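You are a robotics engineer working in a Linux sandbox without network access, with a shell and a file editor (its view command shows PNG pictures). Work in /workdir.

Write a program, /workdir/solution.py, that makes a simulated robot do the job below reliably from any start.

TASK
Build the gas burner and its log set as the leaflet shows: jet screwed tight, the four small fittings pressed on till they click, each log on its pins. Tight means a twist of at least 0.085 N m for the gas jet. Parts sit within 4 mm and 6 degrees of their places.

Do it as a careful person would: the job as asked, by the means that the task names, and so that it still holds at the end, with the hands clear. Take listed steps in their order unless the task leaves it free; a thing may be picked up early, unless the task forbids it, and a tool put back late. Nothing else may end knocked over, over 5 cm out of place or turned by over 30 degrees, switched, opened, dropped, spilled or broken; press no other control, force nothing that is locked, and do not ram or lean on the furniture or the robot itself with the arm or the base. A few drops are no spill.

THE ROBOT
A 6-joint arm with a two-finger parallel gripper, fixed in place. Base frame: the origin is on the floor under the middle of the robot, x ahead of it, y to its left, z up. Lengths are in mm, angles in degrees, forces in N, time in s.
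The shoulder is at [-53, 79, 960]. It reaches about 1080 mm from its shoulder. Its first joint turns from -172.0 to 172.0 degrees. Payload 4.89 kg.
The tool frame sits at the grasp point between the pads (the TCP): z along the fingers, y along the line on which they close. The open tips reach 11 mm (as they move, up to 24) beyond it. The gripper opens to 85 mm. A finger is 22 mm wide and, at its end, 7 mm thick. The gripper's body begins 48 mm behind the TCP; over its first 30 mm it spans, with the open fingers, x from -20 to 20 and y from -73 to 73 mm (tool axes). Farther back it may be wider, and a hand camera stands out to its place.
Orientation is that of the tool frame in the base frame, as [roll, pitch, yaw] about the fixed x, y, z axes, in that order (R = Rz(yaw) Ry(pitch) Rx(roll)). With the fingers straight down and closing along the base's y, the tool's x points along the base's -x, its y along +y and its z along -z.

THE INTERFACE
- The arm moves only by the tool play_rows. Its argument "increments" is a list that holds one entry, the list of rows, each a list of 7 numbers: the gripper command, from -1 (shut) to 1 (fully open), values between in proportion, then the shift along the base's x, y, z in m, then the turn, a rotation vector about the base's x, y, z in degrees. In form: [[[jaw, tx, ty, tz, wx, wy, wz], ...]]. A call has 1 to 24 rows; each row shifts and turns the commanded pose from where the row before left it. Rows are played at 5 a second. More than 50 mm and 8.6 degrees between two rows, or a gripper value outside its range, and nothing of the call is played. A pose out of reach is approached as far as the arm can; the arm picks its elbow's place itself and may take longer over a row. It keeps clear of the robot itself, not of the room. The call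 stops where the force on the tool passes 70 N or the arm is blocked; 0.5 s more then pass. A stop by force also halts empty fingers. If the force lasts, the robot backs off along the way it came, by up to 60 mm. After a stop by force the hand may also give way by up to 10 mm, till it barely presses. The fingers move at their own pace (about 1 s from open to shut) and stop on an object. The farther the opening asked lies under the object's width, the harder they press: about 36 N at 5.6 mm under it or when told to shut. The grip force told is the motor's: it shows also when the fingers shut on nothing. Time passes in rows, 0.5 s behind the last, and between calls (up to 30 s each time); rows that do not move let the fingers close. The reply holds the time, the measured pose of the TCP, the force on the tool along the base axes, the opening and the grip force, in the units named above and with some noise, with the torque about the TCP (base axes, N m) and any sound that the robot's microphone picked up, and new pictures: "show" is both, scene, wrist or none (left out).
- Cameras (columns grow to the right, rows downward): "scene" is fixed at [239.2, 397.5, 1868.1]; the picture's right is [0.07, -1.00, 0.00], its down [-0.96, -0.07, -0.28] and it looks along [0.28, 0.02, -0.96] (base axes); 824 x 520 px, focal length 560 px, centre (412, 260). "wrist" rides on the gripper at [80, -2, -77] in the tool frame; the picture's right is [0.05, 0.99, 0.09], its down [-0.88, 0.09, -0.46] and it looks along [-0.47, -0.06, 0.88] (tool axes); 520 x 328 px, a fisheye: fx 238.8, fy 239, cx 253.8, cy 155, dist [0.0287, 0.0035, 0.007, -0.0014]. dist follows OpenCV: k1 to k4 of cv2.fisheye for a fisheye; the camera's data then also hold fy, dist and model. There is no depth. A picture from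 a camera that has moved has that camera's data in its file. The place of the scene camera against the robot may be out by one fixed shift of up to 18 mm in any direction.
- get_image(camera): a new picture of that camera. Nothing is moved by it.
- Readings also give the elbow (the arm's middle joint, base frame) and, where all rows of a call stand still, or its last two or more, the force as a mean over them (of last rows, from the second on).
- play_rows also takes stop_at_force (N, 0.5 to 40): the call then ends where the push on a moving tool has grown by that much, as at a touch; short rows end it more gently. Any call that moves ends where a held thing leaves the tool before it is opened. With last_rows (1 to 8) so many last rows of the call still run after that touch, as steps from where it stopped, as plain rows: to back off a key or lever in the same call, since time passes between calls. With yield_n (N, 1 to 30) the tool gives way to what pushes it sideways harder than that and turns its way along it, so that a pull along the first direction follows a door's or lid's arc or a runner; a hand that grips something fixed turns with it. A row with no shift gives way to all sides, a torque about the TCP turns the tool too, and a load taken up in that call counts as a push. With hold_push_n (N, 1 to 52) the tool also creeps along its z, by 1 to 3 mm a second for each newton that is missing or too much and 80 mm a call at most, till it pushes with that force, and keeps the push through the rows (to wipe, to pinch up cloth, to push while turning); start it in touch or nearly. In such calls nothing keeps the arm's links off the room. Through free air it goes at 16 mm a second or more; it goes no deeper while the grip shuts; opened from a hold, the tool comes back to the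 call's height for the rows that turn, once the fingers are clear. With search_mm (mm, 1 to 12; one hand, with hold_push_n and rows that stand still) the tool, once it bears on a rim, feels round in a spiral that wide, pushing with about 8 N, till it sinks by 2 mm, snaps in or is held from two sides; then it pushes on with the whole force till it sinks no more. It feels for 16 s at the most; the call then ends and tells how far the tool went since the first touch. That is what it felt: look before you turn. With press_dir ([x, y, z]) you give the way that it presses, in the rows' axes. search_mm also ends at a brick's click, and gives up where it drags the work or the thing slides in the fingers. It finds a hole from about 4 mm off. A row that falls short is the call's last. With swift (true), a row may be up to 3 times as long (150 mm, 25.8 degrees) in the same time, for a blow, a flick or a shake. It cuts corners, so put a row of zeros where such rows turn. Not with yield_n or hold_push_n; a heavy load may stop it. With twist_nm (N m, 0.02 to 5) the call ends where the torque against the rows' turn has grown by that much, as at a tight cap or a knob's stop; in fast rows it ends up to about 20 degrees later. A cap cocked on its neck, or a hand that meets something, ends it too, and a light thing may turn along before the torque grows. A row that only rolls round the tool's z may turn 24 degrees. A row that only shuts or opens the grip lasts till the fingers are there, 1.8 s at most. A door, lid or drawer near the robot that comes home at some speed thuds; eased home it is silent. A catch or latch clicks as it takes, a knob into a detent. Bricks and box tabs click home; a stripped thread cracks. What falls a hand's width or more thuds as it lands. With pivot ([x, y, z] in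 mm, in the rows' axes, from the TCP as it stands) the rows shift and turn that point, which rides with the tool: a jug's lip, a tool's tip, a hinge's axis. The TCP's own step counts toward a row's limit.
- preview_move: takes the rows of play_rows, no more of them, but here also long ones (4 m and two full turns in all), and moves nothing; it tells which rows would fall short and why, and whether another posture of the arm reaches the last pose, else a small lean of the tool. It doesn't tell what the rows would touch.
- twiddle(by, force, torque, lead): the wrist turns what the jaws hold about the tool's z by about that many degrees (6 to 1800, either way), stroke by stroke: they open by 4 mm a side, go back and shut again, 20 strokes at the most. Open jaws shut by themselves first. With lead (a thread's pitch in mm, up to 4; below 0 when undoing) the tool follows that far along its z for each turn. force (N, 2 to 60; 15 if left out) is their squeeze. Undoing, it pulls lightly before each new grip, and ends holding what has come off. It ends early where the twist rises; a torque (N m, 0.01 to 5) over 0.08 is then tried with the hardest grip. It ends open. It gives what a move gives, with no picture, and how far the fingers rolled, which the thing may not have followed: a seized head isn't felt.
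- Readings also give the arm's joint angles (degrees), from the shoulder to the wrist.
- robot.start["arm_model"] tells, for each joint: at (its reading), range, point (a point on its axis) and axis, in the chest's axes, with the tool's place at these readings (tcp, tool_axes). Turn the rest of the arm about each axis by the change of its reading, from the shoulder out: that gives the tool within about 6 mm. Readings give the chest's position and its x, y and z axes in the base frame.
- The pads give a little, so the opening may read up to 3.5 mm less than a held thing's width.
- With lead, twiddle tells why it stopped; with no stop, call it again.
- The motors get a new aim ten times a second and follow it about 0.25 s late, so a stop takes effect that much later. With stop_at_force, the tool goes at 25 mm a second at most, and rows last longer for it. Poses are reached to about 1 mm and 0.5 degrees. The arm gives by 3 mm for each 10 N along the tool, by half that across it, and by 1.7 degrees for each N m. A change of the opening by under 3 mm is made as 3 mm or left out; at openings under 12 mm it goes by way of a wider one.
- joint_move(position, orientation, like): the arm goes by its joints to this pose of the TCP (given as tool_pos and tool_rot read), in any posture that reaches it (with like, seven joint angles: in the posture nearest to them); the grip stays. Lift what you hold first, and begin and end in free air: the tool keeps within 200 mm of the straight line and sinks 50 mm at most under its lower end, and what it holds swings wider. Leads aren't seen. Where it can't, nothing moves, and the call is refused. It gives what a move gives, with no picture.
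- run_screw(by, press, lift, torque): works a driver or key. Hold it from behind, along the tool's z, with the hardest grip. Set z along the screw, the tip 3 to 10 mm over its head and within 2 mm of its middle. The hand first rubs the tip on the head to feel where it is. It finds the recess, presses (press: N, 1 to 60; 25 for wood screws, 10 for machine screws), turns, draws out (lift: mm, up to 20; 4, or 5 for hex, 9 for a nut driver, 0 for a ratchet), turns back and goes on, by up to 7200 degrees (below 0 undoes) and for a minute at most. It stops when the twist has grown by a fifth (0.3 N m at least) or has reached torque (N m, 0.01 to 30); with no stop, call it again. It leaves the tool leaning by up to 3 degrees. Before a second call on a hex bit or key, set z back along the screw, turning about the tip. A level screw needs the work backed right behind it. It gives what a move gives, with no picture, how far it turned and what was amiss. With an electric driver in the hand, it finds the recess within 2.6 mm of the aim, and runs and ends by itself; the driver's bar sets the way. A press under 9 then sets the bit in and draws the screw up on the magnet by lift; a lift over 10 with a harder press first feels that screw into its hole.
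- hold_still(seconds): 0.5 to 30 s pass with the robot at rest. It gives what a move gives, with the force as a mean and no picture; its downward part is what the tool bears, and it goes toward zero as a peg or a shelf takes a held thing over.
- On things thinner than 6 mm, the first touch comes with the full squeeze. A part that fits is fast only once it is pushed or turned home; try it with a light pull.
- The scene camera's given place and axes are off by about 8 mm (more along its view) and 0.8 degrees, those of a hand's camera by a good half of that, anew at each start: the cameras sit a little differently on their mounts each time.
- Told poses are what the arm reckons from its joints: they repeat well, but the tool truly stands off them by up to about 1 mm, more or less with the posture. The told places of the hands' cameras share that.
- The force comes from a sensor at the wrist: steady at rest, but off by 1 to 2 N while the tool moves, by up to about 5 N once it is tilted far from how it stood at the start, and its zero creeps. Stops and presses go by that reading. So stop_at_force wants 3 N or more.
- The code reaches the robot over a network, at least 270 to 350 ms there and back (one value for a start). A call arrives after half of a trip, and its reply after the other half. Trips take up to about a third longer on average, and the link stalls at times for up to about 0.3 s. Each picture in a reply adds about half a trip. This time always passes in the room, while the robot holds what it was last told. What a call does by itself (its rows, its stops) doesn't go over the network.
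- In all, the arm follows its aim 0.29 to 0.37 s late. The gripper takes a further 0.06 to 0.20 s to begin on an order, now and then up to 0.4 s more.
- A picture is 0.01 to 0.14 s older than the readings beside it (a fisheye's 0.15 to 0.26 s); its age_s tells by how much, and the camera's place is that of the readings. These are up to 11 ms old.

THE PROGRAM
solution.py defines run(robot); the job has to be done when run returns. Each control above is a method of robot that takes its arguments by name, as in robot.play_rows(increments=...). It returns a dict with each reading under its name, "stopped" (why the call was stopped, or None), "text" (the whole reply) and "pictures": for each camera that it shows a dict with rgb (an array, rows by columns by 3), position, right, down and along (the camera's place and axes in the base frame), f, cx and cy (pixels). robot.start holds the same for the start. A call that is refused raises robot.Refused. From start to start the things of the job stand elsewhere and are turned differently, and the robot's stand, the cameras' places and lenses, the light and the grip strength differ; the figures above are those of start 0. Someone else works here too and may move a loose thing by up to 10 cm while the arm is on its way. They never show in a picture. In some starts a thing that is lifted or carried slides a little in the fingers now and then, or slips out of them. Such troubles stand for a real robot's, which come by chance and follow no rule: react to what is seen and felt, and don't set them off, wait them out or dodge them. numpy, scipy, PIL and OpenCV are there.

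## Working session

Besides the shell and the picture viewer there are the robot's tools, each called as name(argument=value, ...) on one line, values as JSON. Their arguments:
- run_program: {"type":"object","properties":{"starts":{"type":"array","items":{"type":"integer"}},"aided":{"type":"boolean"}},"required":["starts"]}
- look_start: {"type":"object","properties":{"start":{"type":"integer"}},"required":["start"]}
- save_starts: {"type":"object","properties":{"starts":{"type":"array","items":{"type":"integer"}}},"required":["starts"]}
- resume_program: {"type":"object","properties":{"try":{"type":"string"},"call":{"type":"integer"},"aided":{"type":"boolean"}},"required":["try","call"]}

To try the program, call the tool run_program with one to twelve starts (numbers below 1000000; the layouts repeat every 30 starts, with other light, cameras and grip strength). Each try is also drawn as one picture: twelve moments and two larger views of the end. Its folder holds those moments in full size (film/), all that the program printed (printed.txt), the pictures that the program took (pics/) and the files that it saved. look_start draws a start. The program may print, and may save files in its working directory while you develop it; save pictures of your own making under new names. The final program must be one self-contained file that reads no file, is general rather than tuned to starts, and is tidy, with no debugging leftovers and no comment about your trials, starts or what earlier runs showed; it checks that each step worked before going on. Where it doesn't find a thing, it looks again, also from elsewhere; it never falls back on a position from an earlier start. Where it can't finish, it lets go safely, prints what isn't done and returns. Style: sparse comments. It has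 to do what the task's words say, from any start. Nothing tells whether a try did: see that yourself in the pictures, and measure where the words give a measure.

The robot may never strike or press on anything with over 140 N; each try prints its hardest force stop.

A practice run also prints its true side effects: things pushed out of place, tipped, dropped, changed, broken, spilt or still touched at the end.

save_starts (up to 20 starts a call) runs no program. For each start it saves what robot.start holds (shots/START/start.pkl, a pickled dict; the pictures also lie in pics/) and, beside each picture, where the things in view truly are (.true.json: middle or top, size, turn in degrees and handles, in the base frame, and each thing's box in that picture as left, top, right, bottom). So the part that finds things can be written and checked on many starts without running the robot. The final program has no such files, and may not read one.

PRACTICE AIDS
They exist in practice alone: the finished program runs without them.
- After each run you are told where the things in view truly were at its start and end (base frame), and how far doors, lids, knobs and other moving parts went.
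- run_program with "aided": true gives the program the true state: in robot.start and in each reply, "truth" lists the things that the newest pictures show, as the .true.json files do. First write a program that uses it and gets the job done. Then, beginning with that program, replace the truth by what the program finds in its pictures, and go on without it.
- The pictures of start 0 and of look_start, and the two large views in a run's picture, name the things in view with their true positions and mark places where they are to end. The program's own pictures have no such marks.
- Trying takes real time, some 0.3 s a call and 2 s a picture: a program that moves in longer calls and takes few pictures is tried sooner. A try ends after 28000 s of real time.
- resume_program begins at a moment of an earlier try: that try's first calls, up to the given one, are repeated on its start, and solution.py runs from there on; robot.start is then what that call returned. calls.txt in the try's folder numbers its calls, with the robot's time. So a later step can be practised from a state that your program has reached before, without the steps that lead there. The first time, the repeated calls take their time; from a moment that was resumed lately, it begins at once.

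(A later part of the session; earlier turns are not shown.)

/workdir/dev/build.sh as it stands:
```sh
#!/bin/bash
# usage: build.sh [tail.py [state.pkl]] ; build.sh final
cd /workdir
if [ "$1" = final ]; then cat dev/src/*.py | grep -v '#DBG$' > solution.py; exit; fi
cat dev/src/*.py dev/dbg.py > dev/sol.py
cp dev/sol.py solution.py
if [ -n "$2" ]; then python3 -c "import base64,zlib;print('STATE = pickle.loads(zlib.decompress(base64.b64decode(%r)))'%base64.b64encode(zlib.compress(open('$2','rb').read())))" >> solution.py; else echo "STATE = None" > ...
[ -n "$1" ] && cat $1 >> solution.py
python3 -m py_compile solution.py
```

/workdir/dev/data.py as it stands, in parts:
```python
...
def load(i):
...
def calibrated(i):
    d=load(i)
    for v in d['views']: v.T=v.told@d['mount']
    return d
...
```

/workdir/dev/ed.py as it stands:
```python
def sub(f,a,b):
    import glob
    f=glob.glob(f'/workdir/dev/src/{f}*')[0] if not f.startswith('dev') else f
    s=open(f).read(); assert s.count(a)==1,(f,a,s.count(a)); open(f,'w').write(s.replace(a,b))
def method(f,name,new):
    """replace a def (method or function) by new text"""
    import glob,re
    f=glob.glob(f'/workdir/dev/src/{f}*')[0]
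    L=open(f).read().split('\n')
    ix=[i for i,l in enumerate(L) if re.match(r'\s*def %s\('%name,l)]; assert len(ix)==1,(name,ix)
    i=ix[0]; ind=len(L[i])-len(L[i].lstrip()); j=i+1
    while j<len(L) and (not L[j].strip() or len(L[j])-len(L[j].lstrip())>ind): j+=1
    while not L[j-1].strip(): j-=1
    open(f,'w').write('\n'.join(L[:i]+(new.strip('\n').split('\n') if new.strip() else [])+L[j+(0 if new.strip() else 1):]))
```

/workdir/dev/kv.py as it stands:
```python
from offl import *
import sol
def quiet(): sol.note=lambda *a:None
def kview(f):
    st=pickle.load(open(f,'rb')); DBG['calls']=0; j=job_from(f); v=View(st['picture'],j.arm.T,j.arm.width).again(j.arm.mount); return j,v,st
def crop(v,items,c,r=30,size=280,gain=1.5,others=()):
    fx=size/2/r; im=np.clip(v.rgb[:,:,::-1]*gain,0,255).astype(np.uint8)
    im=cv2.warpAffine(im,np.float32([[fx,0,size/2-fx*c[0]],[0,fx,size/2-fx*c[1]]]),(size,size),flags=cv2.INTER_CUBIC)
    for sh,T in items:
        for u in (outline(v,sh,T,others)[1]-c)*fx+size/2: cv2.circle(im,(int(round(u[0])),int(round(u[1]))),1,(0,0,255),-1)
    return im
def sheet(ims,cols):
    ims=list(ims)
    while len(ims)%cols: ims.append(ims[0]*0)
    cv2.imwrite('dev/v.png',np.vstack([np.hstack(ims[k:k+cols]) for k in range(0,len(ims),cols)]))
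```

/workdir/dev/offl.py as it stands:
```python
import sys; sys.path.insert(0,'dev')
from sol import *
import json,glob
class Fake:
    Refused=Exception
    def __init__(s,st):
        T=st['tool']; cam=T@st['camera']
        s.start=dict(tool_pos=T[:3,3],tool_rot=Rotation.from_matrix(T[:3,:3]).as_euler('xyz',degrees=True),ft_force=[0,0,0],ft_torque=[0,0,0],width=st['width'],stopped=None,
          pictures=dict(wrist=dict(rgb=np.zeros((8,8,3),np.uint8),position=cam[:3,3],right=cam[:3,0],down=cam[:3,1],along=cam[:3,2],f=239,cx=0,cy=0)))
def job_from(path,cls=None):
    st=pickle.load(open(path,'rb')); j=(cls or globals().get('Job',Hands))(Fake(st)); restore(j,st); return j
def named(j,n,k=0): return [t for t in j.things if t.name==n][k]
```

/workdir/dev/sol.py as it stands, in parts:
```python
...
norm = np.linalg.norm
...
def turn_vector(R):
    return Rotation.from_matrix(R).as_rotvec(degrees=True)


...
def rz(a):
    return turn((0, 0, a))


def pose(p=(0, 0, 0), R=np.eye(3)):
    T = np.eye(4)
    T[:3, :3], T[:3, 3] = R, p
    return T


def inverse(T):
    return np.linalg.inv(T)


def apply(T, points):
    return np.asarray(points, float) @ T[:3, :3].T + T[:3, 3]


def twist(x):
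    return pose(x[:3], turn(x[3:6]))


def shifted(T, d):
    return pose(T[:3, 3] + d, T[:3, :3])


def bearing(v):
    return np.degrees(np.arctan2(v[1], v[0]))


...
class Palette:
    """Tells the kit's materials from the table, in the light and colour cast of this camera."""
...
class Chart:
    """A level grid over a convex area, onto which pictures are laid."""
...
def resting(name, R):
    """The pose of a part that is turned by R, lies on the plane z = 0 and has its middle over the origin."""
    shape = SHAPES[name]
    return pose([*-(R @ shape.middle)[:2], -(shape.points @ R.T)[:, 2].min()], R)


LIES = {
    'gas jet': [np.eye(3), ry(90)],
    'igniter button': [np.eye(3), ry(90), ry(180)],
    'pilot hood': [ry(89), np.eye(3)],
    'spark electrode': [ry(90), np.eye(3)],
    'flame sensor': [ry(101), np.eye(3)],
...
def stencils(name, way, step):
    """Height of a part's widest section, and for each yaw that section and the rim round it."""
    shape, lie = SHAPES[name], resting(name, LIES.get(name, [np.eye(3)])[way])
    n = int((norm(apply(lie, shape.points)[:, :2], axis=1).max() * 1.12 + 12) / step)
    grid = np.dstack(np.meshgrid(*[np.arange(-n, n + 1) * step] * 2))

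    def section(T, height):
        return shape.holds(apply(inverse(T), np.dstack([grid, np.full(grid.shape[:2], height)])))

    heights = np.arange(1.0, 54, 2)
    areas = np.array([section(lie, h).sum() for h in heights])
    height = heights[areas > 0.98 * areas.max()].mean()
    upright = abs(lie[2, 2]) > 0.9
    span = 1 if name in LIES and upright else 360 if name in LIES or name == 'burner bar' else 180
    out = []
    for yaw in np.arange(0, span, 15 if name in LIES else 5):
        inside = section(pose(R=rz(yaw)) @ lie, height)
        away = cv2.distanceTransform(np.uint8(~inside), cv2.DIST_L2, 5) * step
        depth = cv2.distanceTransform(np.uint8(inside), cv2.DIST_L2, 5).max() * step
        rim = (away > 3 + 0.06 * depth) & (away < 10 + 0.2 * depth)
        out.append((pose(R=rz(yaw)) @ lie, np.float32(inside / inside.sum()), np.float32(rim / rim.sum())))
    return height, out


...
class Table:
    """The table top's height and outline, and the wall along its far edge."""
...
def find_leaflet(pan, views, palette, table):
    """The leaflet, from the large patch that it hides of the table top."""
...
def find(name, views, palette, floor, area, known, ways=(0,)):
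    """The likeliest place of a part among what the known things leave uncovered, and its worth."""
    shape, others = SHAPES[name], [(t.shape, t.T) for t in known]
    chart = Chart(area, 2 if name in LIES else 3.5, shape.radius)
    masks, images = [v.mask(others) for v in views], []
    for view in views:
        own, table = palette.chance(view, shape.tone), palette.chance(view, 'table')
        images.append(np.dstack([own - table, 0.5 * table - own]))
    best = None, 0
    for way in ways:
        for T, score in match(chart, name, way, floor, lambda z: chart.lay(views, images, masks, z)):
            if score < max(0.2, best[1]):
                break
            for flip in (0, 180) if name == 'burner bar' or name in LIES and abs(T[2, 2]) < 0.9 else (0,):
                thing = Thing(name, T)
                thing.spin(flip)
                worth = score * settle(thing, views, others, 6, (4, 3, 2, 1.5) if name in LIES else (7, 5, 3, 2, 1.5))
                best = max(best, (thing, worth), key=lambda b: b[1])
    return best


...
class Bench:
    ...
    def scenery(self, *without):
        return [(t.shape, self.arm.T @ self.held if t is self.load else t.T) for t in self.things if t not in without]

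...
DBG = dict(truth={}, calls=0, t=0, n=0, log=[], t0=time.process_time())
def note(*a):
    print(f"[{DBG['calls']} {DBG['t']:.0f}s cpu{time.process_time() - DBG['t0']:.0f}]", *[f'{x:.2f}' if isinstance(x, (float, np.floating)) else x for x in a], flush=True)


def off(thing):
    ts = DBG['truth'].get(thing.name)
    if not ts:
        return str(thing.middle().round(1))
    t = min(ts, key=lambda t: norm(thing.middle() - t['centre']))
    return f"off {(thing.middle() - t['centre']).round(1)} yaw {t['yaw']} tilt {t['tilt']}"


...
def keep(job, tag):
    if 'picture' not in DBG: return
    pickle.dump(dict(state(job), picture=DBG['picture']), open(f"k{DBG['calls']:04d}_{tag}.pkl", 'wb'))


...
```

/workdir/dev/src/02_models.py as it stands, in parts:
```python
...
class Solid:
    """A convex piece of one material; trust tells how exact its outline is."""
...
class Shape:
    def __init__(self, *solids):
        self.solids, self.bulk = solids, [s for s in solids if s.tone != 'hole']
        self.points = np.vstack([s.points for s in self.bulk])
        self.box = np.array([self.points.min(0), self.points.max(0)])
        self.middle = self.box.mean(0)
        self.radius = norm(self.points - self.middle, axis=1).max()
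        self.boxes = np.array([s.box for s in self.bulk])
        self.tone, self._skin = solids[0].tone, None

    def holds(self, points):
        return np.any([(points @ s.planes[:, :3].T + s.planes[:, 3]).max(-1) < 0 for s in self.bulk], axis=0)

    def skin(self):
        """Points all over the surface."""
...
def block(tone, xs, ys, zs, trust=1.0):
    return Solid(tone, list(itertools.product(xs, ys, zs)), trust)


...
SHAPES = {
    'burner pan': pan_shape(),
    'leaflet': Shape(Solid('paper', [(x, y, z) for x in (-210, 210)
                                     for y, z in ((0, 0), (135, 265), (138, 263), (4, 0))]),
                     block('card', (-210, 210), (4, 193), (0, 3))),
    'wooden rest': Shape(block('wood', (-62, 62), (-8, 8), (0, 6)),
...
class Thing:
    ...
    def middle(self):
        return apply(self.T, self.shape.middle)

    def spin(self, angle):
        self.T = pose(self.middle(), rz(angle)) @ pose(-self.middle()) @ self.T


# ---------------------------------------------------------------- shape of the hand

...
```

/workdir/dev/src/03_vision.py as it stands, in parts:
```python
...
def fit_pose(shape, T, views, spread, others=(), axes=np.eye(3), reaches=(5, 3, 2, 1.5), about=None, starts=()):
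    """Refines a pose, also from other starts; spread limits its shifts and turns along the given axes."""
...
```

View /workdir/dev/v.png

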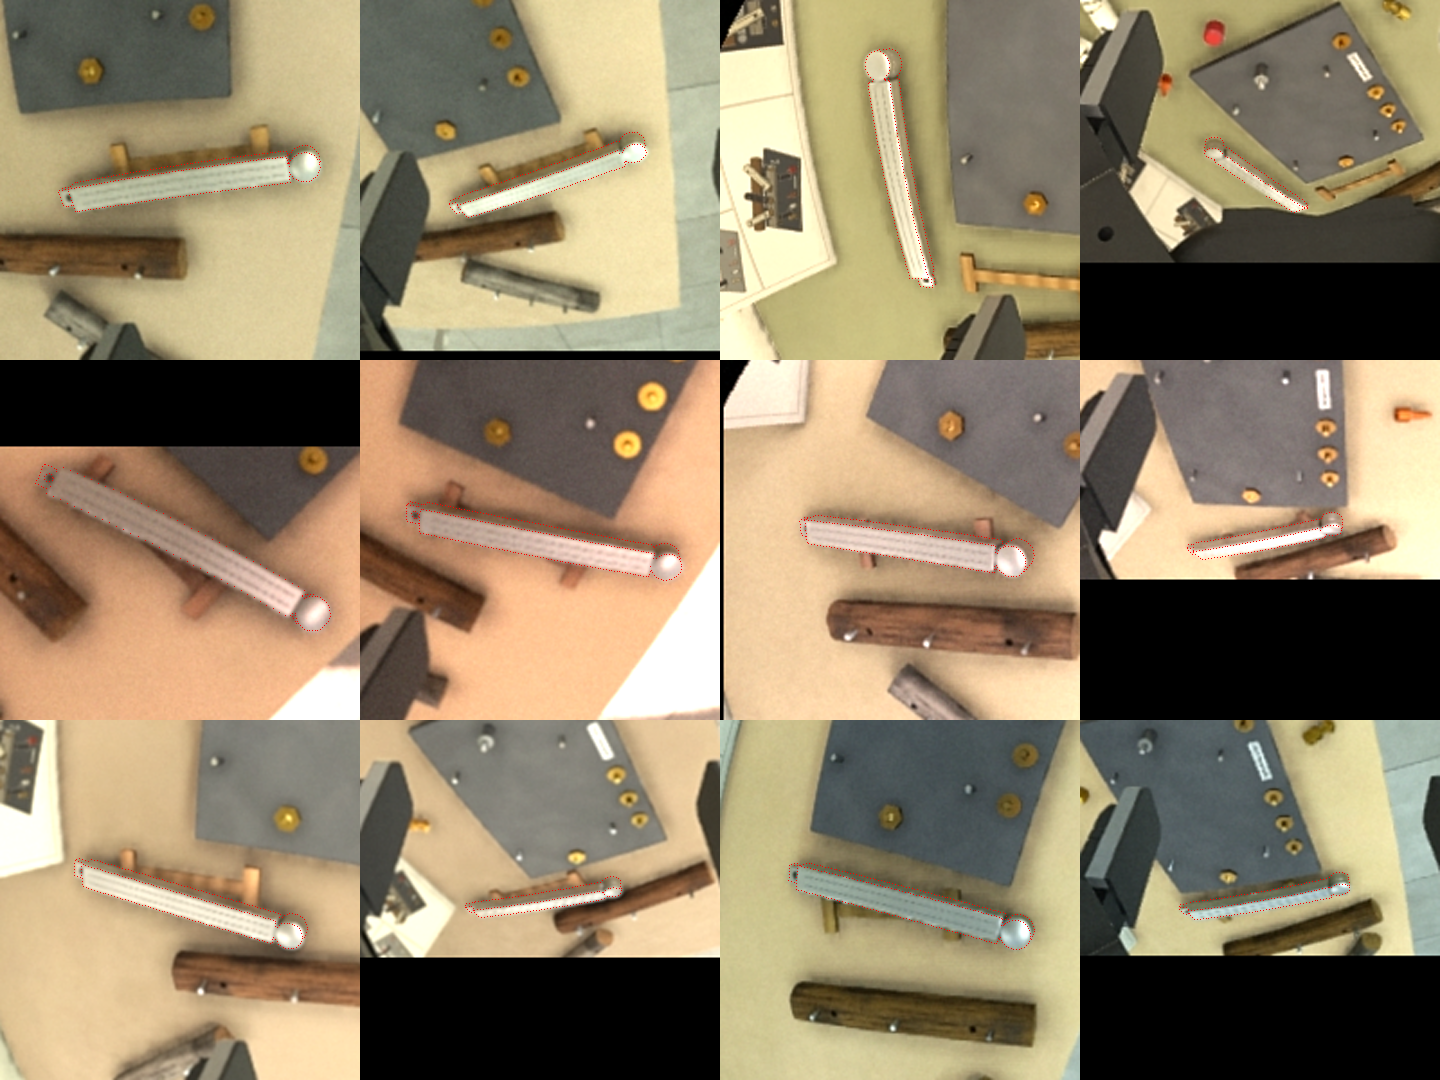

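```bash
cd /workdir; python3 - <<'E'
import sys; sys.path.insert(0,'dev')
from ed import *
sub('02',"""    'leaflet': Shape(Solid('paper', [(x, y, z) for x in (-210, 210)
                                     for y, z in ((0, 0), (135, 265), (138, 263), (4, 0))]),
                     block('card', (-210, 210), (4, 193), (0, 3))),""","""    'leaflet': Shape(block('card', (-210, 210), (4, 193), (0, 3)),
                     Solid('paper', [(x, y, z) for x in (-210, 210)
                                     for y, z in ((0, 0), (135, 265), (138, 263), (4, 0))])),""")
sub('04',"""    shape, lie = SHAPES[name], resting(name, LIES.get(name, [np.eye(3)])[way])
""","""    shape = Shape(*[s for s in SHAPES[name].solids if s.tone == SHAPES[name].tone])
    lie = resting(name, LIES.get(name, [np.eye(3)])[way])
""")
sub('04',"heights = np.arange(1.0, 54, 2)","heights = np.arange(1.5, 54, 2)")
method('04','settle','''
def settle(thing, views, others=(), spread=6.0, reaches=(4, 3, 2, 1.5), shifts=()):
    """Refines the pose of a thing that lies still; returns the share of its outline that agrees."""
    tipping = (3, 4, 1.5) if thing.name == 'burner bar' and len(views) > 1 else (0.05, 0.05, 0.05)
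    thing.T, agree = fit_pose(thing.shape, thing.T, views, (spread, spread, *tipping, 10), others,
                              rz(bearing(thing.T[:3, 0])), reaches, starts=[(d, 0, 0, 0, 0, 0) for d in shifts])
    return agree
''')
sub('04',"""    chart = Chart(area, 2 if name in LIES else 3.5, shape.radius)
""","""    chart = Chart(area, 2 if name in LIES else 3.5, shape.radius)
    floor += 2 * (name == 'burner bar')
""")
E
dev/build.sh
cat > dev/t_bar.py <<'E'
from data import *
o=''
for i in eval(sys.argv[1]):
    d=calibrated(i)
    pan=[t for t in d['things'] if t.name=='burner pan'][0]
    pal=Palette(pan.T,d['views']); table=Table(pan.T,d['views'],pal)
    known=[pan,find_leaflet(pan,d['views'],pal,table)[0]]+[t for t in d['things'] if t.name in('oak log','ash log')]
    t,w=find('burner bar',d['views'],pal,d['table'],table.area,known)
    x=[x for x in d['things'] if x.name=='burner bar'][0]
    print(i,f'{w:.2f}',(x.T[:3,:3].T@(t.middle()-x.middle())).round(1),turn_vector(x.T[:3,:3].T@t.T[:3,:3]).round(1),x.truth['tilt'],flush=True)
E
python3 dev/t_bar.py 'range(0,15)' > dev/a.out & python3 dev/t_bar.py 'range(15,30)' > dev/b.out; wait; cat dev/a.out dev/b.out
```

```text
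0 0.78 [-12.3   0.1  -1.1] [ 1.  -0.1 -0.1] 0
1 1.03 [-0.3 -0.5 -0.5] [-0.5 -0.1  0.1] 0
2 0.92 [ 0.2  0.2 -0.7] [ 5.3 -1.   0.3] 7
3 0.94 [-0.6  1.1  0.3] [-1.   0.6  0.2] 1
4 0.75 [-11.8   0.2  -1.2] [-0.1  0.1  0.5] 0
5 0.79 [-12.5  -0.1  -1.9] [-0.2  2.   0.1] 2
6 0.74 [-12.2   0.3  -1.2] [-0.4  0.   0.3] 0
7 1.04 [ 0.1 -0.3 -0.7] [-0.4 -0.2  0.2] 0
8 0.93 [ 0.2  0.4 -2.1] [-0.3 -0.2 -0.1] 0
9 0.97 [ 0.7 -0.2 -2. ] [-0.3 -0.3  0.4] 0
10 1.02 [ 0.7  0.2 -2.1] [-0.8  0.1  0.3] 0
11 0.82 [-21.3  -1.   -0.6] [-0.5 -0.1  0.5] 0
12 0.92 [-0.6  0.2 -0.8] [-0.5  0.2  0.4] 0
13 1.07 [ 0.7  0.4 -1. ] [-1.5 -0.2  0.3] 0
14 0.96 [ 0.6 -0.2 -0.7] [5.  1.7 0.2] 6
15 1.00 [-0.3  0.1 -0.2] [-0.8 -0.   0.3] 0
16 0.79 [-12.8   1.3  -2. ] [-2.  -0.1  1. ] 0
17 1.04 [-0.1  0.1 -1.1] [-0.4 -0.2  0.1] 0
18 1.10 [ 0.3 -0.1 -0.6] [-2.5 -0.2 -0. ] 0
19 0.76 [-24.1   0.5  -2. ] [-2.1  0.   0.3] 0
20 0.76 [-11.6  -0.   -2. ] [ 1.4 -0.4  0.3] 0
21 1.00 [ 0.9  0.3 -2.2] [-1.7 -1.5 -0.4] 1
22 1.13 [ 0.2  0.9 -1.2] [ 1.4 -0.3 -0.2] 0
23 1.09 [-0.5  0.5 -1.7] [ 2.7 -0.7 -0.3] 0
24 0.65 [-23.8  -0.9  -0.8] [-2.3 -0.5  0.5] 0
25 0.95 [-0.9 -1.3 -1.8] [-1.  -0.5  0.2] 0
26 1.03 [-0.8  0.3 -1.3] [ 1.6 -1.3 -0.6] 2
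27 0.98 [-0.1 -0.1 -0.3] [-1.4  0.  -0.3] 0
28 1.03 [-0.5  3.7  3.2] [-0.9  0.3  0.4] 1
29 1.05 [ 0.6  0.9 -1.6] [0.4 0.  0.4] 0
```

```bash
cd /workdir; python3 - <<'E'
import sys; sys.path.insert(0,'dev')
from ed import *
sub('02',"""        self.tone, self._skin = solids[0].tone, None
""","""        self.tone, self._skin = solids[0].tone, None

    def core(self):
        \"\"\"The solids of the main material.\"\"\"
        return Shape(*[s for s in self.solids if s.tone == self.tone])
""")
method('02','spin','''
    def spin(self, angle):
        centre = apply(self.T, self.shape.core().middle)
        self.T = pose(centre, rz(angle)) @ pose(-centre) @ self.T
''')
sub('04',"""    shape = Shape(*[s for s in SHAPES[name].solids if s.tone == SHAPES[name].tone])
    lie = resting(name, LIES.get(name, [np.eye(3)])[way])
""","""    shape, lie = SHAPES[name].core(), resting(name, LIES.get(name, [np.eye(3)])[way])
""")
E
dev/build.sh; python3 dev/t_bar.py 'range(0,15)' > dev/a.out & python3 dev/t_bar.py 'range(15,30)' > dev/b.out; wait; cat dev/a.out dev/b.out | paste - -
```

```text
0 1.03 [-0.7  0.3 -1. ] [ 1.7 -0.2 -0.1] 0	1 1.03 [-0.3 -0.5 -0.5] [-0.5 -0.1  0.1] 0
2 0.92 [ 0.3  0.2 -0.7] [ 5.3 -1.   0.3] 7	3 0.94 [-0.2  0.8 -0.1] [-1.1  0.6  0.2] 1
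4 1.05 [-0.5  0.1 -0.7] [ 0.7 -0.3  0.2] 0	5 1.03 [ 0.  -0.2 -2.2] [-0.8  2.1  0.1] 2
6 0.99 [ 0.6  0.4 -1.2] [-0.2 -0.2  0. ] 0	7 1.04 [ 0.1 -0.3 -0.7] [-0.4 -0.2  0.2] 0
8 0.93 [ 0.2  0.4 -2.1] [-0.3 -0.2 -0.1] 0	9 0.97 [ 0.7 -0.2 -2. ] [-0.3 -0.3  0.4] 0
10 1.03 [ 1.1  0.4 -2.3] [-0.8  0.1  0.3] 0	11 1.10 [ 0.6 -0.1 -1.1] [0.2 0.2 0.7] 0
12 0.92 [-0.6  0.2 -0.8] [-0.5  0.2  0.4] 0	13 1.07 [ 0.7  0.4 -1. ] [-1.5 -0.2  0.3] 0
14 0.96 [ 0.6 -0.2 -0.7] [5.  1.7 0.2] 6	15 1.00 [-0.3  0.1 -0.2] [-0.8 -0.   0.3] 0
16 1.02 [ 0.5  1.2 -1.7] [-2.  -0.2  0.8] 0	17 1.04 [-0.1  0.1 -1.1] [-0.4 -0.2  0.1] 0
18 1.10 [ 0.3 -0.1 -0.6] [-2.5 -0.2 -0. ] 0	19 1.02 [ 0.9  0.6 -1.7] [-1.5 -0.1  0.3] 0
20 0.99 [ 0.3  0.1 -1.9] [ 1.5 -0.3  0.3] 0	21 1.00 [ 0.9  0.3 -2.2] [-1.7 -1.5 -0.4] 1
22 1.13 [ 0.2  0.9 -1.2] [ 1.4 -0.3 -0.2] 0	23 1.09 [-0.5  0.5 -1.7] [ 2.7 -0.7 -0.3] 0
24 0.86 [ 0.7 -0.6 -0.7] [-1.9 -0.3  0.6] 0	25 0.95 [-0.9 -1.3 -1.8] [-1.  -0.5  0.2] 0
26 1.03 [-0.8  0.3 -1.3] [ 1.6 -1.3 -0.6] 2	27 0.98 [ 0.2 -0.1 -0.4] [-1.4 -0.  -0.3] 0
28 1.03 [-0.5  3.7  3.2] [-0.9  0.3  0.4] 1	29 1.05 [ 0.8  1.  -1.6] [0.3 0.1 0.4] 0
```

```bash
cd /workdir; python3 - <<'E'
import sys; sys.path.insert(0,'dev')
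from ed import *
method('08','measure','''
    def measure(self, view):
        """Fits the held part, which may have slid or tipped between the pads, to a picture."""
        tool, thing = self.arm.T, self.load
        keep(self, 'measure')  #DBG
        slips = np.array(list(itertools.product(range(-3, 4), [0], range(-3, 4), [0], range(-3, 4), [0])))
        for most in 1, 3:
            starts = slips[(0 < abs(slips).sum(1)) & (abs(slips).sum(1) <= most)] * 3.5
            T, agree = fit_pose(thing.shape, tool @ self.held, [view], (1.5, 0.6, 1.5, 0.7, 2, 1), self.scenery(thing),
                                tool[:3, :3], (6, 4, 3, 2, 1.5), apply(tool, (0, 0, 16)), starts)
            if agree > 0.55:
                break
        held = inverse(tool) @ T
        note('measure', most, apply(held, thing.shape.middle) - apply(self.held, thing.shape.middle), turn_vector(held[:3, :3] @ self.held[:3, :3].T), agree, off(Thing(thing.name, T)))  #DBG
        self.held = held
        return agree
''')
E
dev/build.sh
cat > dev/t.py <<'E'
from kv import *
for f in sorted(glob.glob('runs/027_start?/k0*.pkl'))+sorted(glob.glob('runs/026_start0/k03*.pkl')):
    j,v,st=kview(f); 
    if j.load.name=='ash log' and '0320' not in f: continue
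    print(f[5:21],j.load.name[:6],off(Thing(j.load.name,j.arm.T@j.held)).split('yaw')[0],end=' '); t=time.time()
    sol.note=lambda *a:print(a[1],a[2].round(1),a[3].round(1),'%.2f'%a[4],a[5],'%.1fs'%(time.time()-t))
    j.measure(v)
E
python3 dev/t.py
```

```text
027_start0/k0040 gas je off [-0.8 -0.1  0.1]  1 [-0.9  0.1  1.3] [-0.1  0.7  0.1] 0.93 off [-0.1  0.5 -1.2] yaw 7.0 tilt 0 0.1s
027_start0/k0042 gas je off [-0.8 -0.  -0.1]  1 [-0.   0.1  0.1] [-0.  -3.2 -0. ] 0.81 off [-0.8  0.  -0.2] yaw 7.0 tilt 0 0.1s
027_start0/k0095 burner off [-0.1 -0.9 -0.5]  1 [-0.4 -0.2 -0.1] [0.  0.5 0. ] 0.83 off [-0.2 -0.4 -0.4] yaw -52.0 tilt 0 0.3s
027_start0/k0098 burner off [-0.1 -0.1 -1.3]  1 [-0.1  0.1 -0.6] [ 0.  -0.1 -0. ] 0.84 off [-0.2 -0.1 -0.7] yaw -52.0 tilt 1 0.4s
027_start0/k0117 pilot  off [-0.4 -0.3  0.7]  1 [ 0.3  0.1 -0.2] [ 0.1 -0.3  0.2] 1.00 off [-0.5 -0.5  1.1] yaw 142.0 tilt 1 0.2s
027_start0/k0119 pilot  off [-0.2 -0.8  1.1]  1 [ 1.  -0.1 -2.9] [-0.  -0.5 -0.1] 1.00 off [-1.5  0.3  3.7] yaw 142.0 tilt 1 0.1s
027_start0/k0121 pilot  off [-0.4 -0.4  0.7]  1 [ 0.2 -0.1 -0.1] [-0.  -0.1 -0.1] 1.00 off [-0.3 -0.4  1. ] yaw 142.0 tilt 1 0.1s
027_start0/k0154 spark  off [ 0.1 -0.4  0.7]  1 [ 0.3 -0.  -0.5] [0.1 3.8 0.2] 0.79 off [ 0.1 -0.6  1.2] yaw -85.0 tilt 4 0.1s
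027_start0/k0156 spark  off [-0.9 -0.1  1.2]  1 [ 0.9  0.2 -2.2] [0.  2.1 0.1] 0.83 off [-0.6 -1.   3.4] yaw -85.0 tilt 1 0.1s
027_start0/k0160 spark  off [-0.5 -0.1  0.5]  1 [-0.8 -0.3  1.5] [ 0.1 -0.3  0.1] 0.83 off [-0.9  0.4 -1.2] yaw -85.0 tilt 1 0.1s
027_start0/k0194 flame  off [-0.1 -0.2 -0.9]  1 [ 1.9 -0.2 -2.5] [0.  1.2 0.1] 0.94 off [-0.1 -1.7  1.9] yaw -83.0 tilt 0 0.1s
027_start0/k0197 flame  off [-0.3 -0.3 -0.4]  1 [ 1.7  0.1 -2.9] [0.  1.2 0.2] 0.97 off [ 0.  -2.1  2.3] yaw -83.0 tilt 0 0.1s
027_start0/k0201 flame  off [-0.3 -0.1  0.4]  1 [ 1.4  0.1 -3. ] [0.  1.  0.2] 0.80 off [ 0.1 -2.2  2.9] yaw -83.0 tilt 0 0.1s
027_start0/k0235 ignite off [0.6 0.1 0.1]  1 [0.1 0.2 0.7] [ 0.  -0.5 -0. ] 0.98 off [ 0.4  0.2 -0.6] yaw -48.0 tilt 0 0.1s
027_start0/k0237 ignite off [-0.1 -0.1 -0.5]  1 [-0.5  0.   0.2] [ 0.  -0.7  0. ] 1.00 off [ 0.4  0.2 -0.7] yaw -48.0 tilt 0 0.1s
027_start0/k0240 ignite off [-0.5  0.4 -1.2]  1 [-0.3 -0.   0.2] [-0.   0.9  0. ] 1.00 off [-0.2  0.5 -1.4] yaw -48.0 tilt 1 0.1s
027_start0/k0275 grate  off [-0.2 -0.2 -0.1]  1 [-0.1 -0.2 -1.3] [-0.  -0.   0.1] 0.90 off [ 0.1 -0.3  1.2] yaw 128.0 tilt 0 0.3s
027_start0/k0279 grate  off [ 0.3 -0.1  0.9]  1 [-0.1 -0.   0.2] [ 0.  -0.1  0. ] 0.83 off [ 0.3 -0.1  0.6] yaw 128.0 tilt 0 0.3s
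027_start0/k0300 grate  off [  98.1 -127.3    0.9]  3 [-9.6  0.   0.1] [-0.1  2.   0. ] 0.11 off [ 105.6 -121.4    0.8] yaw 128.0 tilt 0 2.6s
027_start0/k0302 grate  off [  97.9 -127.6   17. ]  3 [-10.6   0.1   0.1] [0.1 0.3 0.3] 0.09 off [ 106.3 -121.    16.9] yaw 128.0 tilt 0 2.6s
027_start0/k0320 ash lo off [-6.2  7.6  0.4]  3 [-9.5  0.1 -0.4] [ 0.2  0.1 -0.3] 0.70 off [-0.3  0.1  0.9] yaw 128.0 tilt 0 2.6s
027_start2/k0041 gas je off [-0.3  0.6  0.3]  1 [-0.3  0.2 -0.3] [-0.  0.  0.] 0.93 off [-0.5  0.3  0.6] yaw 107.0 tilt 0 0.1s
027_start2/k0043 gas je off [-0.4 -0.1 -0.2]  1 [-0.1 -0.3 -0.1] [ 0.  -3.5  0. ] 0.88 off [-0.6  0.1 -0.2] yaw 107.0 tilt 0 0.1s
027_start2/k0094 burner off [0.2 0.  2.6]  1 [ 0.  -0.3  2.5] [-1.   2.6  0.3] 0.81 off [ 0.3 -0.2  0.1] yaw -132.0 tilt 4 0.4s
027_start2/k0096 burner off [-0.7 -0.5  0.6]  1 [-0.4 -0.   0.6] [-0.8  0.1 -0. ] 0.84 off [-0.4 -0.2 -0. ] yaw -132.0 tilt 2 0.4s
027_start2/k0099 burner off [ 0.1 -0.4 -0.8]  1 [ 0.4  0.5 -0.3] [-0.4 -0.  -0.1] 0.84 off [-0.5 -0.4 -0.5] yaw -132.0 tilt 2 0.4s
027_start2/k0120 pilot  off [-0.4 -0.3 -0.1]  1 [ 0.  -0.  -0.2] [-0.  -0.8 -0. ] 0.89 off [-0.3 -0.1 -0. ] yaw 60.0 tilt 1 0.2s
027_start2/k0123 pilot  off [-0.2 -0.3 -0.3]  1 [ 0.1 -0.1  0.3] [-0.  -0.3  0.1] 0.92 off [-0.4 -0.4 -0.6] yaw 60.0 tilt 1 0.2s
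027_start2/k0125 pilot  off [-0.8 -0.4 -0.2]  1 [-0.3  0.1 -0.2] [-0. -0. -0.] 0.84 off [-0.8 -0.5  0.2] yaw 60.0 tilt 1 0.2s
027_start2/k0162 spark  off [ 0.3 -0.2 -0.5]  1 [-0.8  0.1 -0.7] [ 0.  -0.8  0.1] 0.86 off [-0.7 -0.3 -0.7] yaw -165.0 tilt 1 0.1s
027_start2/k0165 spark  off [-0.1 -0.3 -1.3]  1 [ 0.3  0.3 -0. ] [-0.  -0.2  0. ] 0.90 off [ 0.  -0.6 -1.1] yaw -165.0 tilt 1 0.1s
027_start2/k0168 spark  off [-0.  -0.2 -0.9]  1 [ 0.2 -0.  -0.4] [ 0.   0.3 -0. ] 0.93 off [-0.2 -0.2 -0.5] yaw -165.0 tilt 1 0.1s
027_start2/k0199 flame  off [-0.   0.9 -0.4]  1 [-0.3 -0.4 -0. ] [ 0.1  0.9 -0.9] 0.99 off [-0.3  0.5 -0.3] yaw 106.0 tilt 100 0.1s
027_start2/k0219 flame  off [-0.1 -0.3  0.6]  1 [0.2 0.1 0.1] [-0.   1.   0.1] 0.79 off [ 0.  -0.4  0.7] yaw 168.0 tilt 1 0.1s
027_start2/k0222 flame  off [-0.9 -0.4  0.3]  1 [ 0.2  0.2 -0.1] [-0.1 -0.2 -0.1] 0.94 off [-0.9 -0.6  0.6] yaw 168.0 tilt 0 0.1s
027_start2/k0224 flame  off [-0.8 -0.5  0.9]  1 [ 0.2 -0.1 -0.1] [-0.   0.4 -0.1] 0.70 off [-0.8 -0.5  1.1] yaw 168.0 tilt 0 0.1s
027_start2/k0266 ignite off [ 0.  -0.1  1. ]  1 [-0.4  0.2  1.1] [-0.  -0.5  0. ] 0.99 off [ 0.4 -0.3 -0.2] yaw -99.0 tilt 0 0.1s
027_start2/k0268 ignite off [-0.2  0.4 -0.1]  1 [-0.6  0.2  0.3] [ 0.  -0.2 -0. ] 1.00 off [ 0.3 -0.  -0.4] yaw -99.0 tilt 1 0.1s
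027_start2/k0272 ignite off [ 0.8  0.2 -0.7]  1 [ 0.2 -0.3 -0.1] [0.  0.2 0. ] 0.99 off [ 0.4  0.2 -0.5] yaw -99.0 tilt 1 0.1s
027_start3/k0041 gas je off [-271.9  347.1   34.4]  1 [-0.5  0.1  0.3] [ 0.   2.8 -0. ] 0.87 off [-271.7  346.7   34.1] yaw 71.0 tilt 0 0.1s
027_start3/k0044 gas je off [-271.7  346.9    9.8]  1 [-1.2  0.   2. ] [ 0.   0.4 -0. ] 0.73 off [-271.4  345.8    7.8] yaw 71.0 tilt 0 0.1s
026_start0/k0392 grate  off [0.1 0.1 3.5]  1 [0.3 0.1 1.8] [-0.1 -0.3  0.1] 0.88 off [-0.2 -0.   1.8] yaw -52.0 tilt 0 0.3s
026_start0/k0397 grate  off [-1.1 -0.2  3. ]  1 [-0.4 -0.   2. ] [ 0.   0.7 -0. ] 0.85 off [-0.8  0.   1. ] yaw -52.0 tilt 0 0.3s
026_start0/k0399 grate  off [-1.2 -0.3  1.5]  1 [-0.7 -0.1  0.3] [0.1 0.1 0. ] 0.84 off [-0.6  0.1  1.2] yaw -52.0 tilt 0 0.3s
```

```bash
cd /workdir; cat > dev/t.py <<'E'
from kv import *
quiet()
D=[]
for f in sorted(glob.glob('runs/027_start[02]/k0*.pkl'))+sorted(glob.glob('runs/026_start0/k0*.pkl')):
    j,v,st=kview(f); th=Thing(j.load.name,j.arm.T@j.held)
    t=min(DBG['truth'][th.name],key=lambda t:norm(th.middle()-t['centre'])); e=th.middle()-t['centre']
    if norm(e)>15 or t['tilt']>30 or (th.name=='ash log' and '027' in f and '032' not in f): continue
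    D.append((j,v,inverse(j.arm.T)@shifted(th.T,-e),np.array(t['centre'])))
def fit(j,v,held,spread,reaches,starts,margin):
    tool=j.arm.T; best=None
    for k,s in enumerate([np.zeros(6)]+starts):
        h=pose((0,0,16))@twist(s)@pose((0,0,-16))@held
        T,a=fit_pose(j.load.shape,tool@h,[v],spread,j.scenery(j.load),tool[:3,:3],reaches,apply(tool,(0,0,16)))
        a-=margin*(k>0)
        if best is None or a>best[0]: best=a,T
    return best
N=[np.array(s,float) for s in [(0,0,3.5,0,0,0),(0,0,7,0,0,0),(0,0,0,0,4,0),(0,0,0,0,-4,0)]]
V={'old':((1.5,.6,1,.7,2,1),(4,3,2,1.5),[],0),'tightx':((.5,.6,1,.7,1,1),(6,4,3,2,1.5),[],0),'tightx2':((.3,.6,1,.7,1,1),(6,4,3,2,1.5),[],0),'oldN':((1.5,.6,1,.7,2,1),(4,3,2,1.5),N,.08),'tN':((.5,.6,.5,.7,1,1),(4,3,2,1.5),N,.05)}
for name,args in V.items():
  print(name)
  for p in [(0,0,0,0,0,0),(1,0,0,0,0,0),(0,0,-2,0,0,0),(0,0,-4.5,0,0,0),(0,0,-2,0,4,0)]:
    E={}
    for j,v,h,c in D[::2]:
        a,T=fit(j,v,pose((0,0,16))@twist(p)@pose((0,0,-16))@h,*args); e=apply(T,j.load.shape.middle)-c
        E.setdefault('small' if j.load.name in LIES else j.load.name[:5],[]).append((norm(e[:2]),abs(e[2]),a))
    print('  ',p,' | '.join(f"{k} {np.mean(e,0)[0]:.1f}/{np.max(e,0)[0]:.1f} z{np.mean(e,0)[1]:.1f} a{np.min(e,0)[2]:.2f}" for k,e in E.items()))
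E
time python3 dev/t.py
```

```text
old
   (0, 0, 0, 0, 0, 0) small 0.5/0.8 z0.3 a0.69 | burne 0.5/0.7 z0.4 a0.80 | grate 0.5/0.7 z1.0 a0.84 | ash l 0.4/0.7 z0.4 a0.60
   (1, 0, 0, 0, 0, 0) small 0.5/0.8 z0.4 a0.72 | burne 0.5/0.7 z0.4 a0.80 | grate 0.5/0.7 z1.1 a0.85 | ash l 0.4/0.7 z0.4 a0.60
   (0, 0, -2, 0, 0, 0) small 0.9/1.5 z1.3 a0.78 | burne 0.5/0.7 z0.4 a0.81 | grate 0.6/0.8 z1.4 a0.81 | ash l 0.4/0.7 z0.5 a0.59
   (0, 0, -4.5, 0, 0, 0) small 3.0/4.8 z2.7 a0.28 | burne 0.5/0.7 z2.6 a0.57 | grate 0.7/0.9 z2.0 a0.76 | ash l 0.6/1.0 z3.8 a0.52
   (0, 0, -2, 0, 4, 0) small 1.0/1.9 z1.6 a0.56 | burne 0.4/0.6 z0.6 a0.45 | grate 0.6/0.8 z1.4 a0.83 | ash l 0.7/2.1 z0.8 a0.20
tightx
   (0, 0, 0, 0, 0, 0) small 0.5/1.0 z0.3 a0.70 | burne 0.5/0.7 z0.2 a0.81 | grate 0.5/0.7 z1.0 a0.84 | ash l 0.4/0.7 z0.4 a0.60
   (1, 0, 0, 0, 0, 0) small 0.7/1.1 z0.8 a0.72 | burne 0.5/0.7 z0.2 a0.81 | grate 0.6/0.8 z1.2 a0.83 | ash l 0.4/0.6 z0.4 a0.58
   (0, 0, -2, 0, 0, 0) small 0.6/1.2 z0.7 a0.73 | burne 0.5/0.7 z0.6 a0.80 | grate 0.6/0.8 z1.3 a0.82 | ash l 0.4/0.7 z0.5 a0.60
   (0, 0, -4.5, 0, 0, 0) small 2.5/5.1 z2.2 a0.25 | burne 0.5/0.7 z1.5 a0.76 | grate 0.7/0.9 z1.9 a0.77 | ash l 0.4/0.6 z1.1 a0.59
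   (0, 0, -2, 0, 4, 0) small 0.8/2.1 z1.0 a0.28 | burne 0.5/0.7 z0.7 a0.79 | grate 0.5/0.7 z1.2 a0.83 | ash l 0.4/0.6 z0.5 a0.57
tightx2
   (0, 0, 0, 0, 0, 0) small 0.5/1.0 z0.3 a0.69 | burne 0.5/0.6 z0.3 a0.81 | grate 0.5/0.6 z0.9 a0.82 | ash l 0.4/0.7 z0.4 a0.60
   (1, 0, 0, 0, 0, 0) small 0.8/1.2 z1.1 a0.72 | burne 0.5/0.7 z0.4 a0.78 | grate 0.7/0.9 z1.3 a0.83 | ash l 0.4/0.6 z0.4 a0.43
   (0, 0, -2, 0, 0, 0) small 0.6/1.2 z0.5 a0.66 | burne 0.5/0.6 z0.6 a0.80 | grate 0.5/0.7 z1.2 a0.82 | ash l 0.4/0.6 z0.6 a0.59
   (0, 0, -4.5, 0, 0, 0) small 2.4/5.2 z2.0 a0.21 | burne 0.5/0.7 z1.5 a0.74 | grate 0.6/0.8 z1.8 a0.79 | ash l 0.4/0.6 z1.1 a0.59
   (0, 0, -2, 0, 4, 0) small 0.7/2.1 z0.8 a0.33 | burne 0.5/0.7 z0.7 a0.80 | grate 0.5/0.7 z1.2 a0.83 | ash l 0.4/0.6 z0.5 a0.52
oldN
   (0, 0, 0, 0, 0, 0) small 0.5/0.8 z0.4 a0.74 | burne 0.5/0.7 z0.4 a0.80 | grate 0.5/0.7 z1.0 a0.84 | ash l 0.4/0.7 z0.4 a0.60
   (1, 0, 0, 0, 0, 0) small 0.5/0.8 z0.4 a0.75 | burne 0.5/0.7 z0.4 a0.80 | grate 0.5/0.7 z1.1 a0.85 | ash l 0.4/0.7 z0.4 a0.60
   (0, 0, -2, 0, 0, 0) small 0.9/1.5 z1.3 a0.78 | burne 0.5/0.7 z0.4 a0.81 | grate 0.6/0.8 z1.4 a0.81 | ash l 0.4/0.7 z0.5 a0.59
   (0, 0, -4.5, 0, 0, 0) small 1.1/2.8 z1.5 a0.69 | burne 0.5/0.7 z0.5 a0.74 | grate 0.7/0.9 z2.0 a0.76 | ash l 0.6/0.9 z2.9 a0.52
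   (0, 0, -2, 0, 4, 0) small 1.0/1.8 z1.6 a0.75 | burne 0.5/0.7 z0.3 a0.77 | grate 0.6/0.8 z1.4 a0.83 | ash l 0.4/0.7 z0.5 a0.53
tN
   (0, 0, 0, 0, 0, 0) small 0.4/0.8 z0.2 a0.70 | burne 0.5/0.7 z0.5 a0.78 | grate 0.5/0.6 z0.6 a0.83 | ash l 0.4/0.7 z0.4 a0.58
   (1, 0, 0, 0, 0, 0) small 0.5/0.9 z0.5 a0.68 | burne 0.5/0.7 z0.4 a0.79 | grate 0.6/0.8 z0.8 a0.83 | ash l 0.4/0.6 z0.4 a0.59
   (0, 0, -2, 0, 0, 0) small 0.9/1.7 z1.2 a0.67 | burne 0.5/0.6 z1.2 a0.78 | grate 0.6/0.8 z1.6 a0.81 | ash l 0.4/0.7 z1.0 a0.55
   (0, 0, -4.5, 0, 0, 0) small 0.7/1.9 z0.8 a0.72 | burne 0.5/0.7 z0.5 a0.75 | grate 0.5/0.7 z1.1 a0.78 | ash l 0.4/0.7 z0.6 a0.55
   (0, 0, -2, 0, 4, 0) small 1.0/1.7 z1.3 a0.66 | burne 0.5/0.7 z1.1 a0.75 | grate 0.6/0.8 z1.5 a0.82 | ash l 0.5/0.6 z0.9 a0.50
real	0m38.964s
user	0m39.005s
sys	0m0.148s
```

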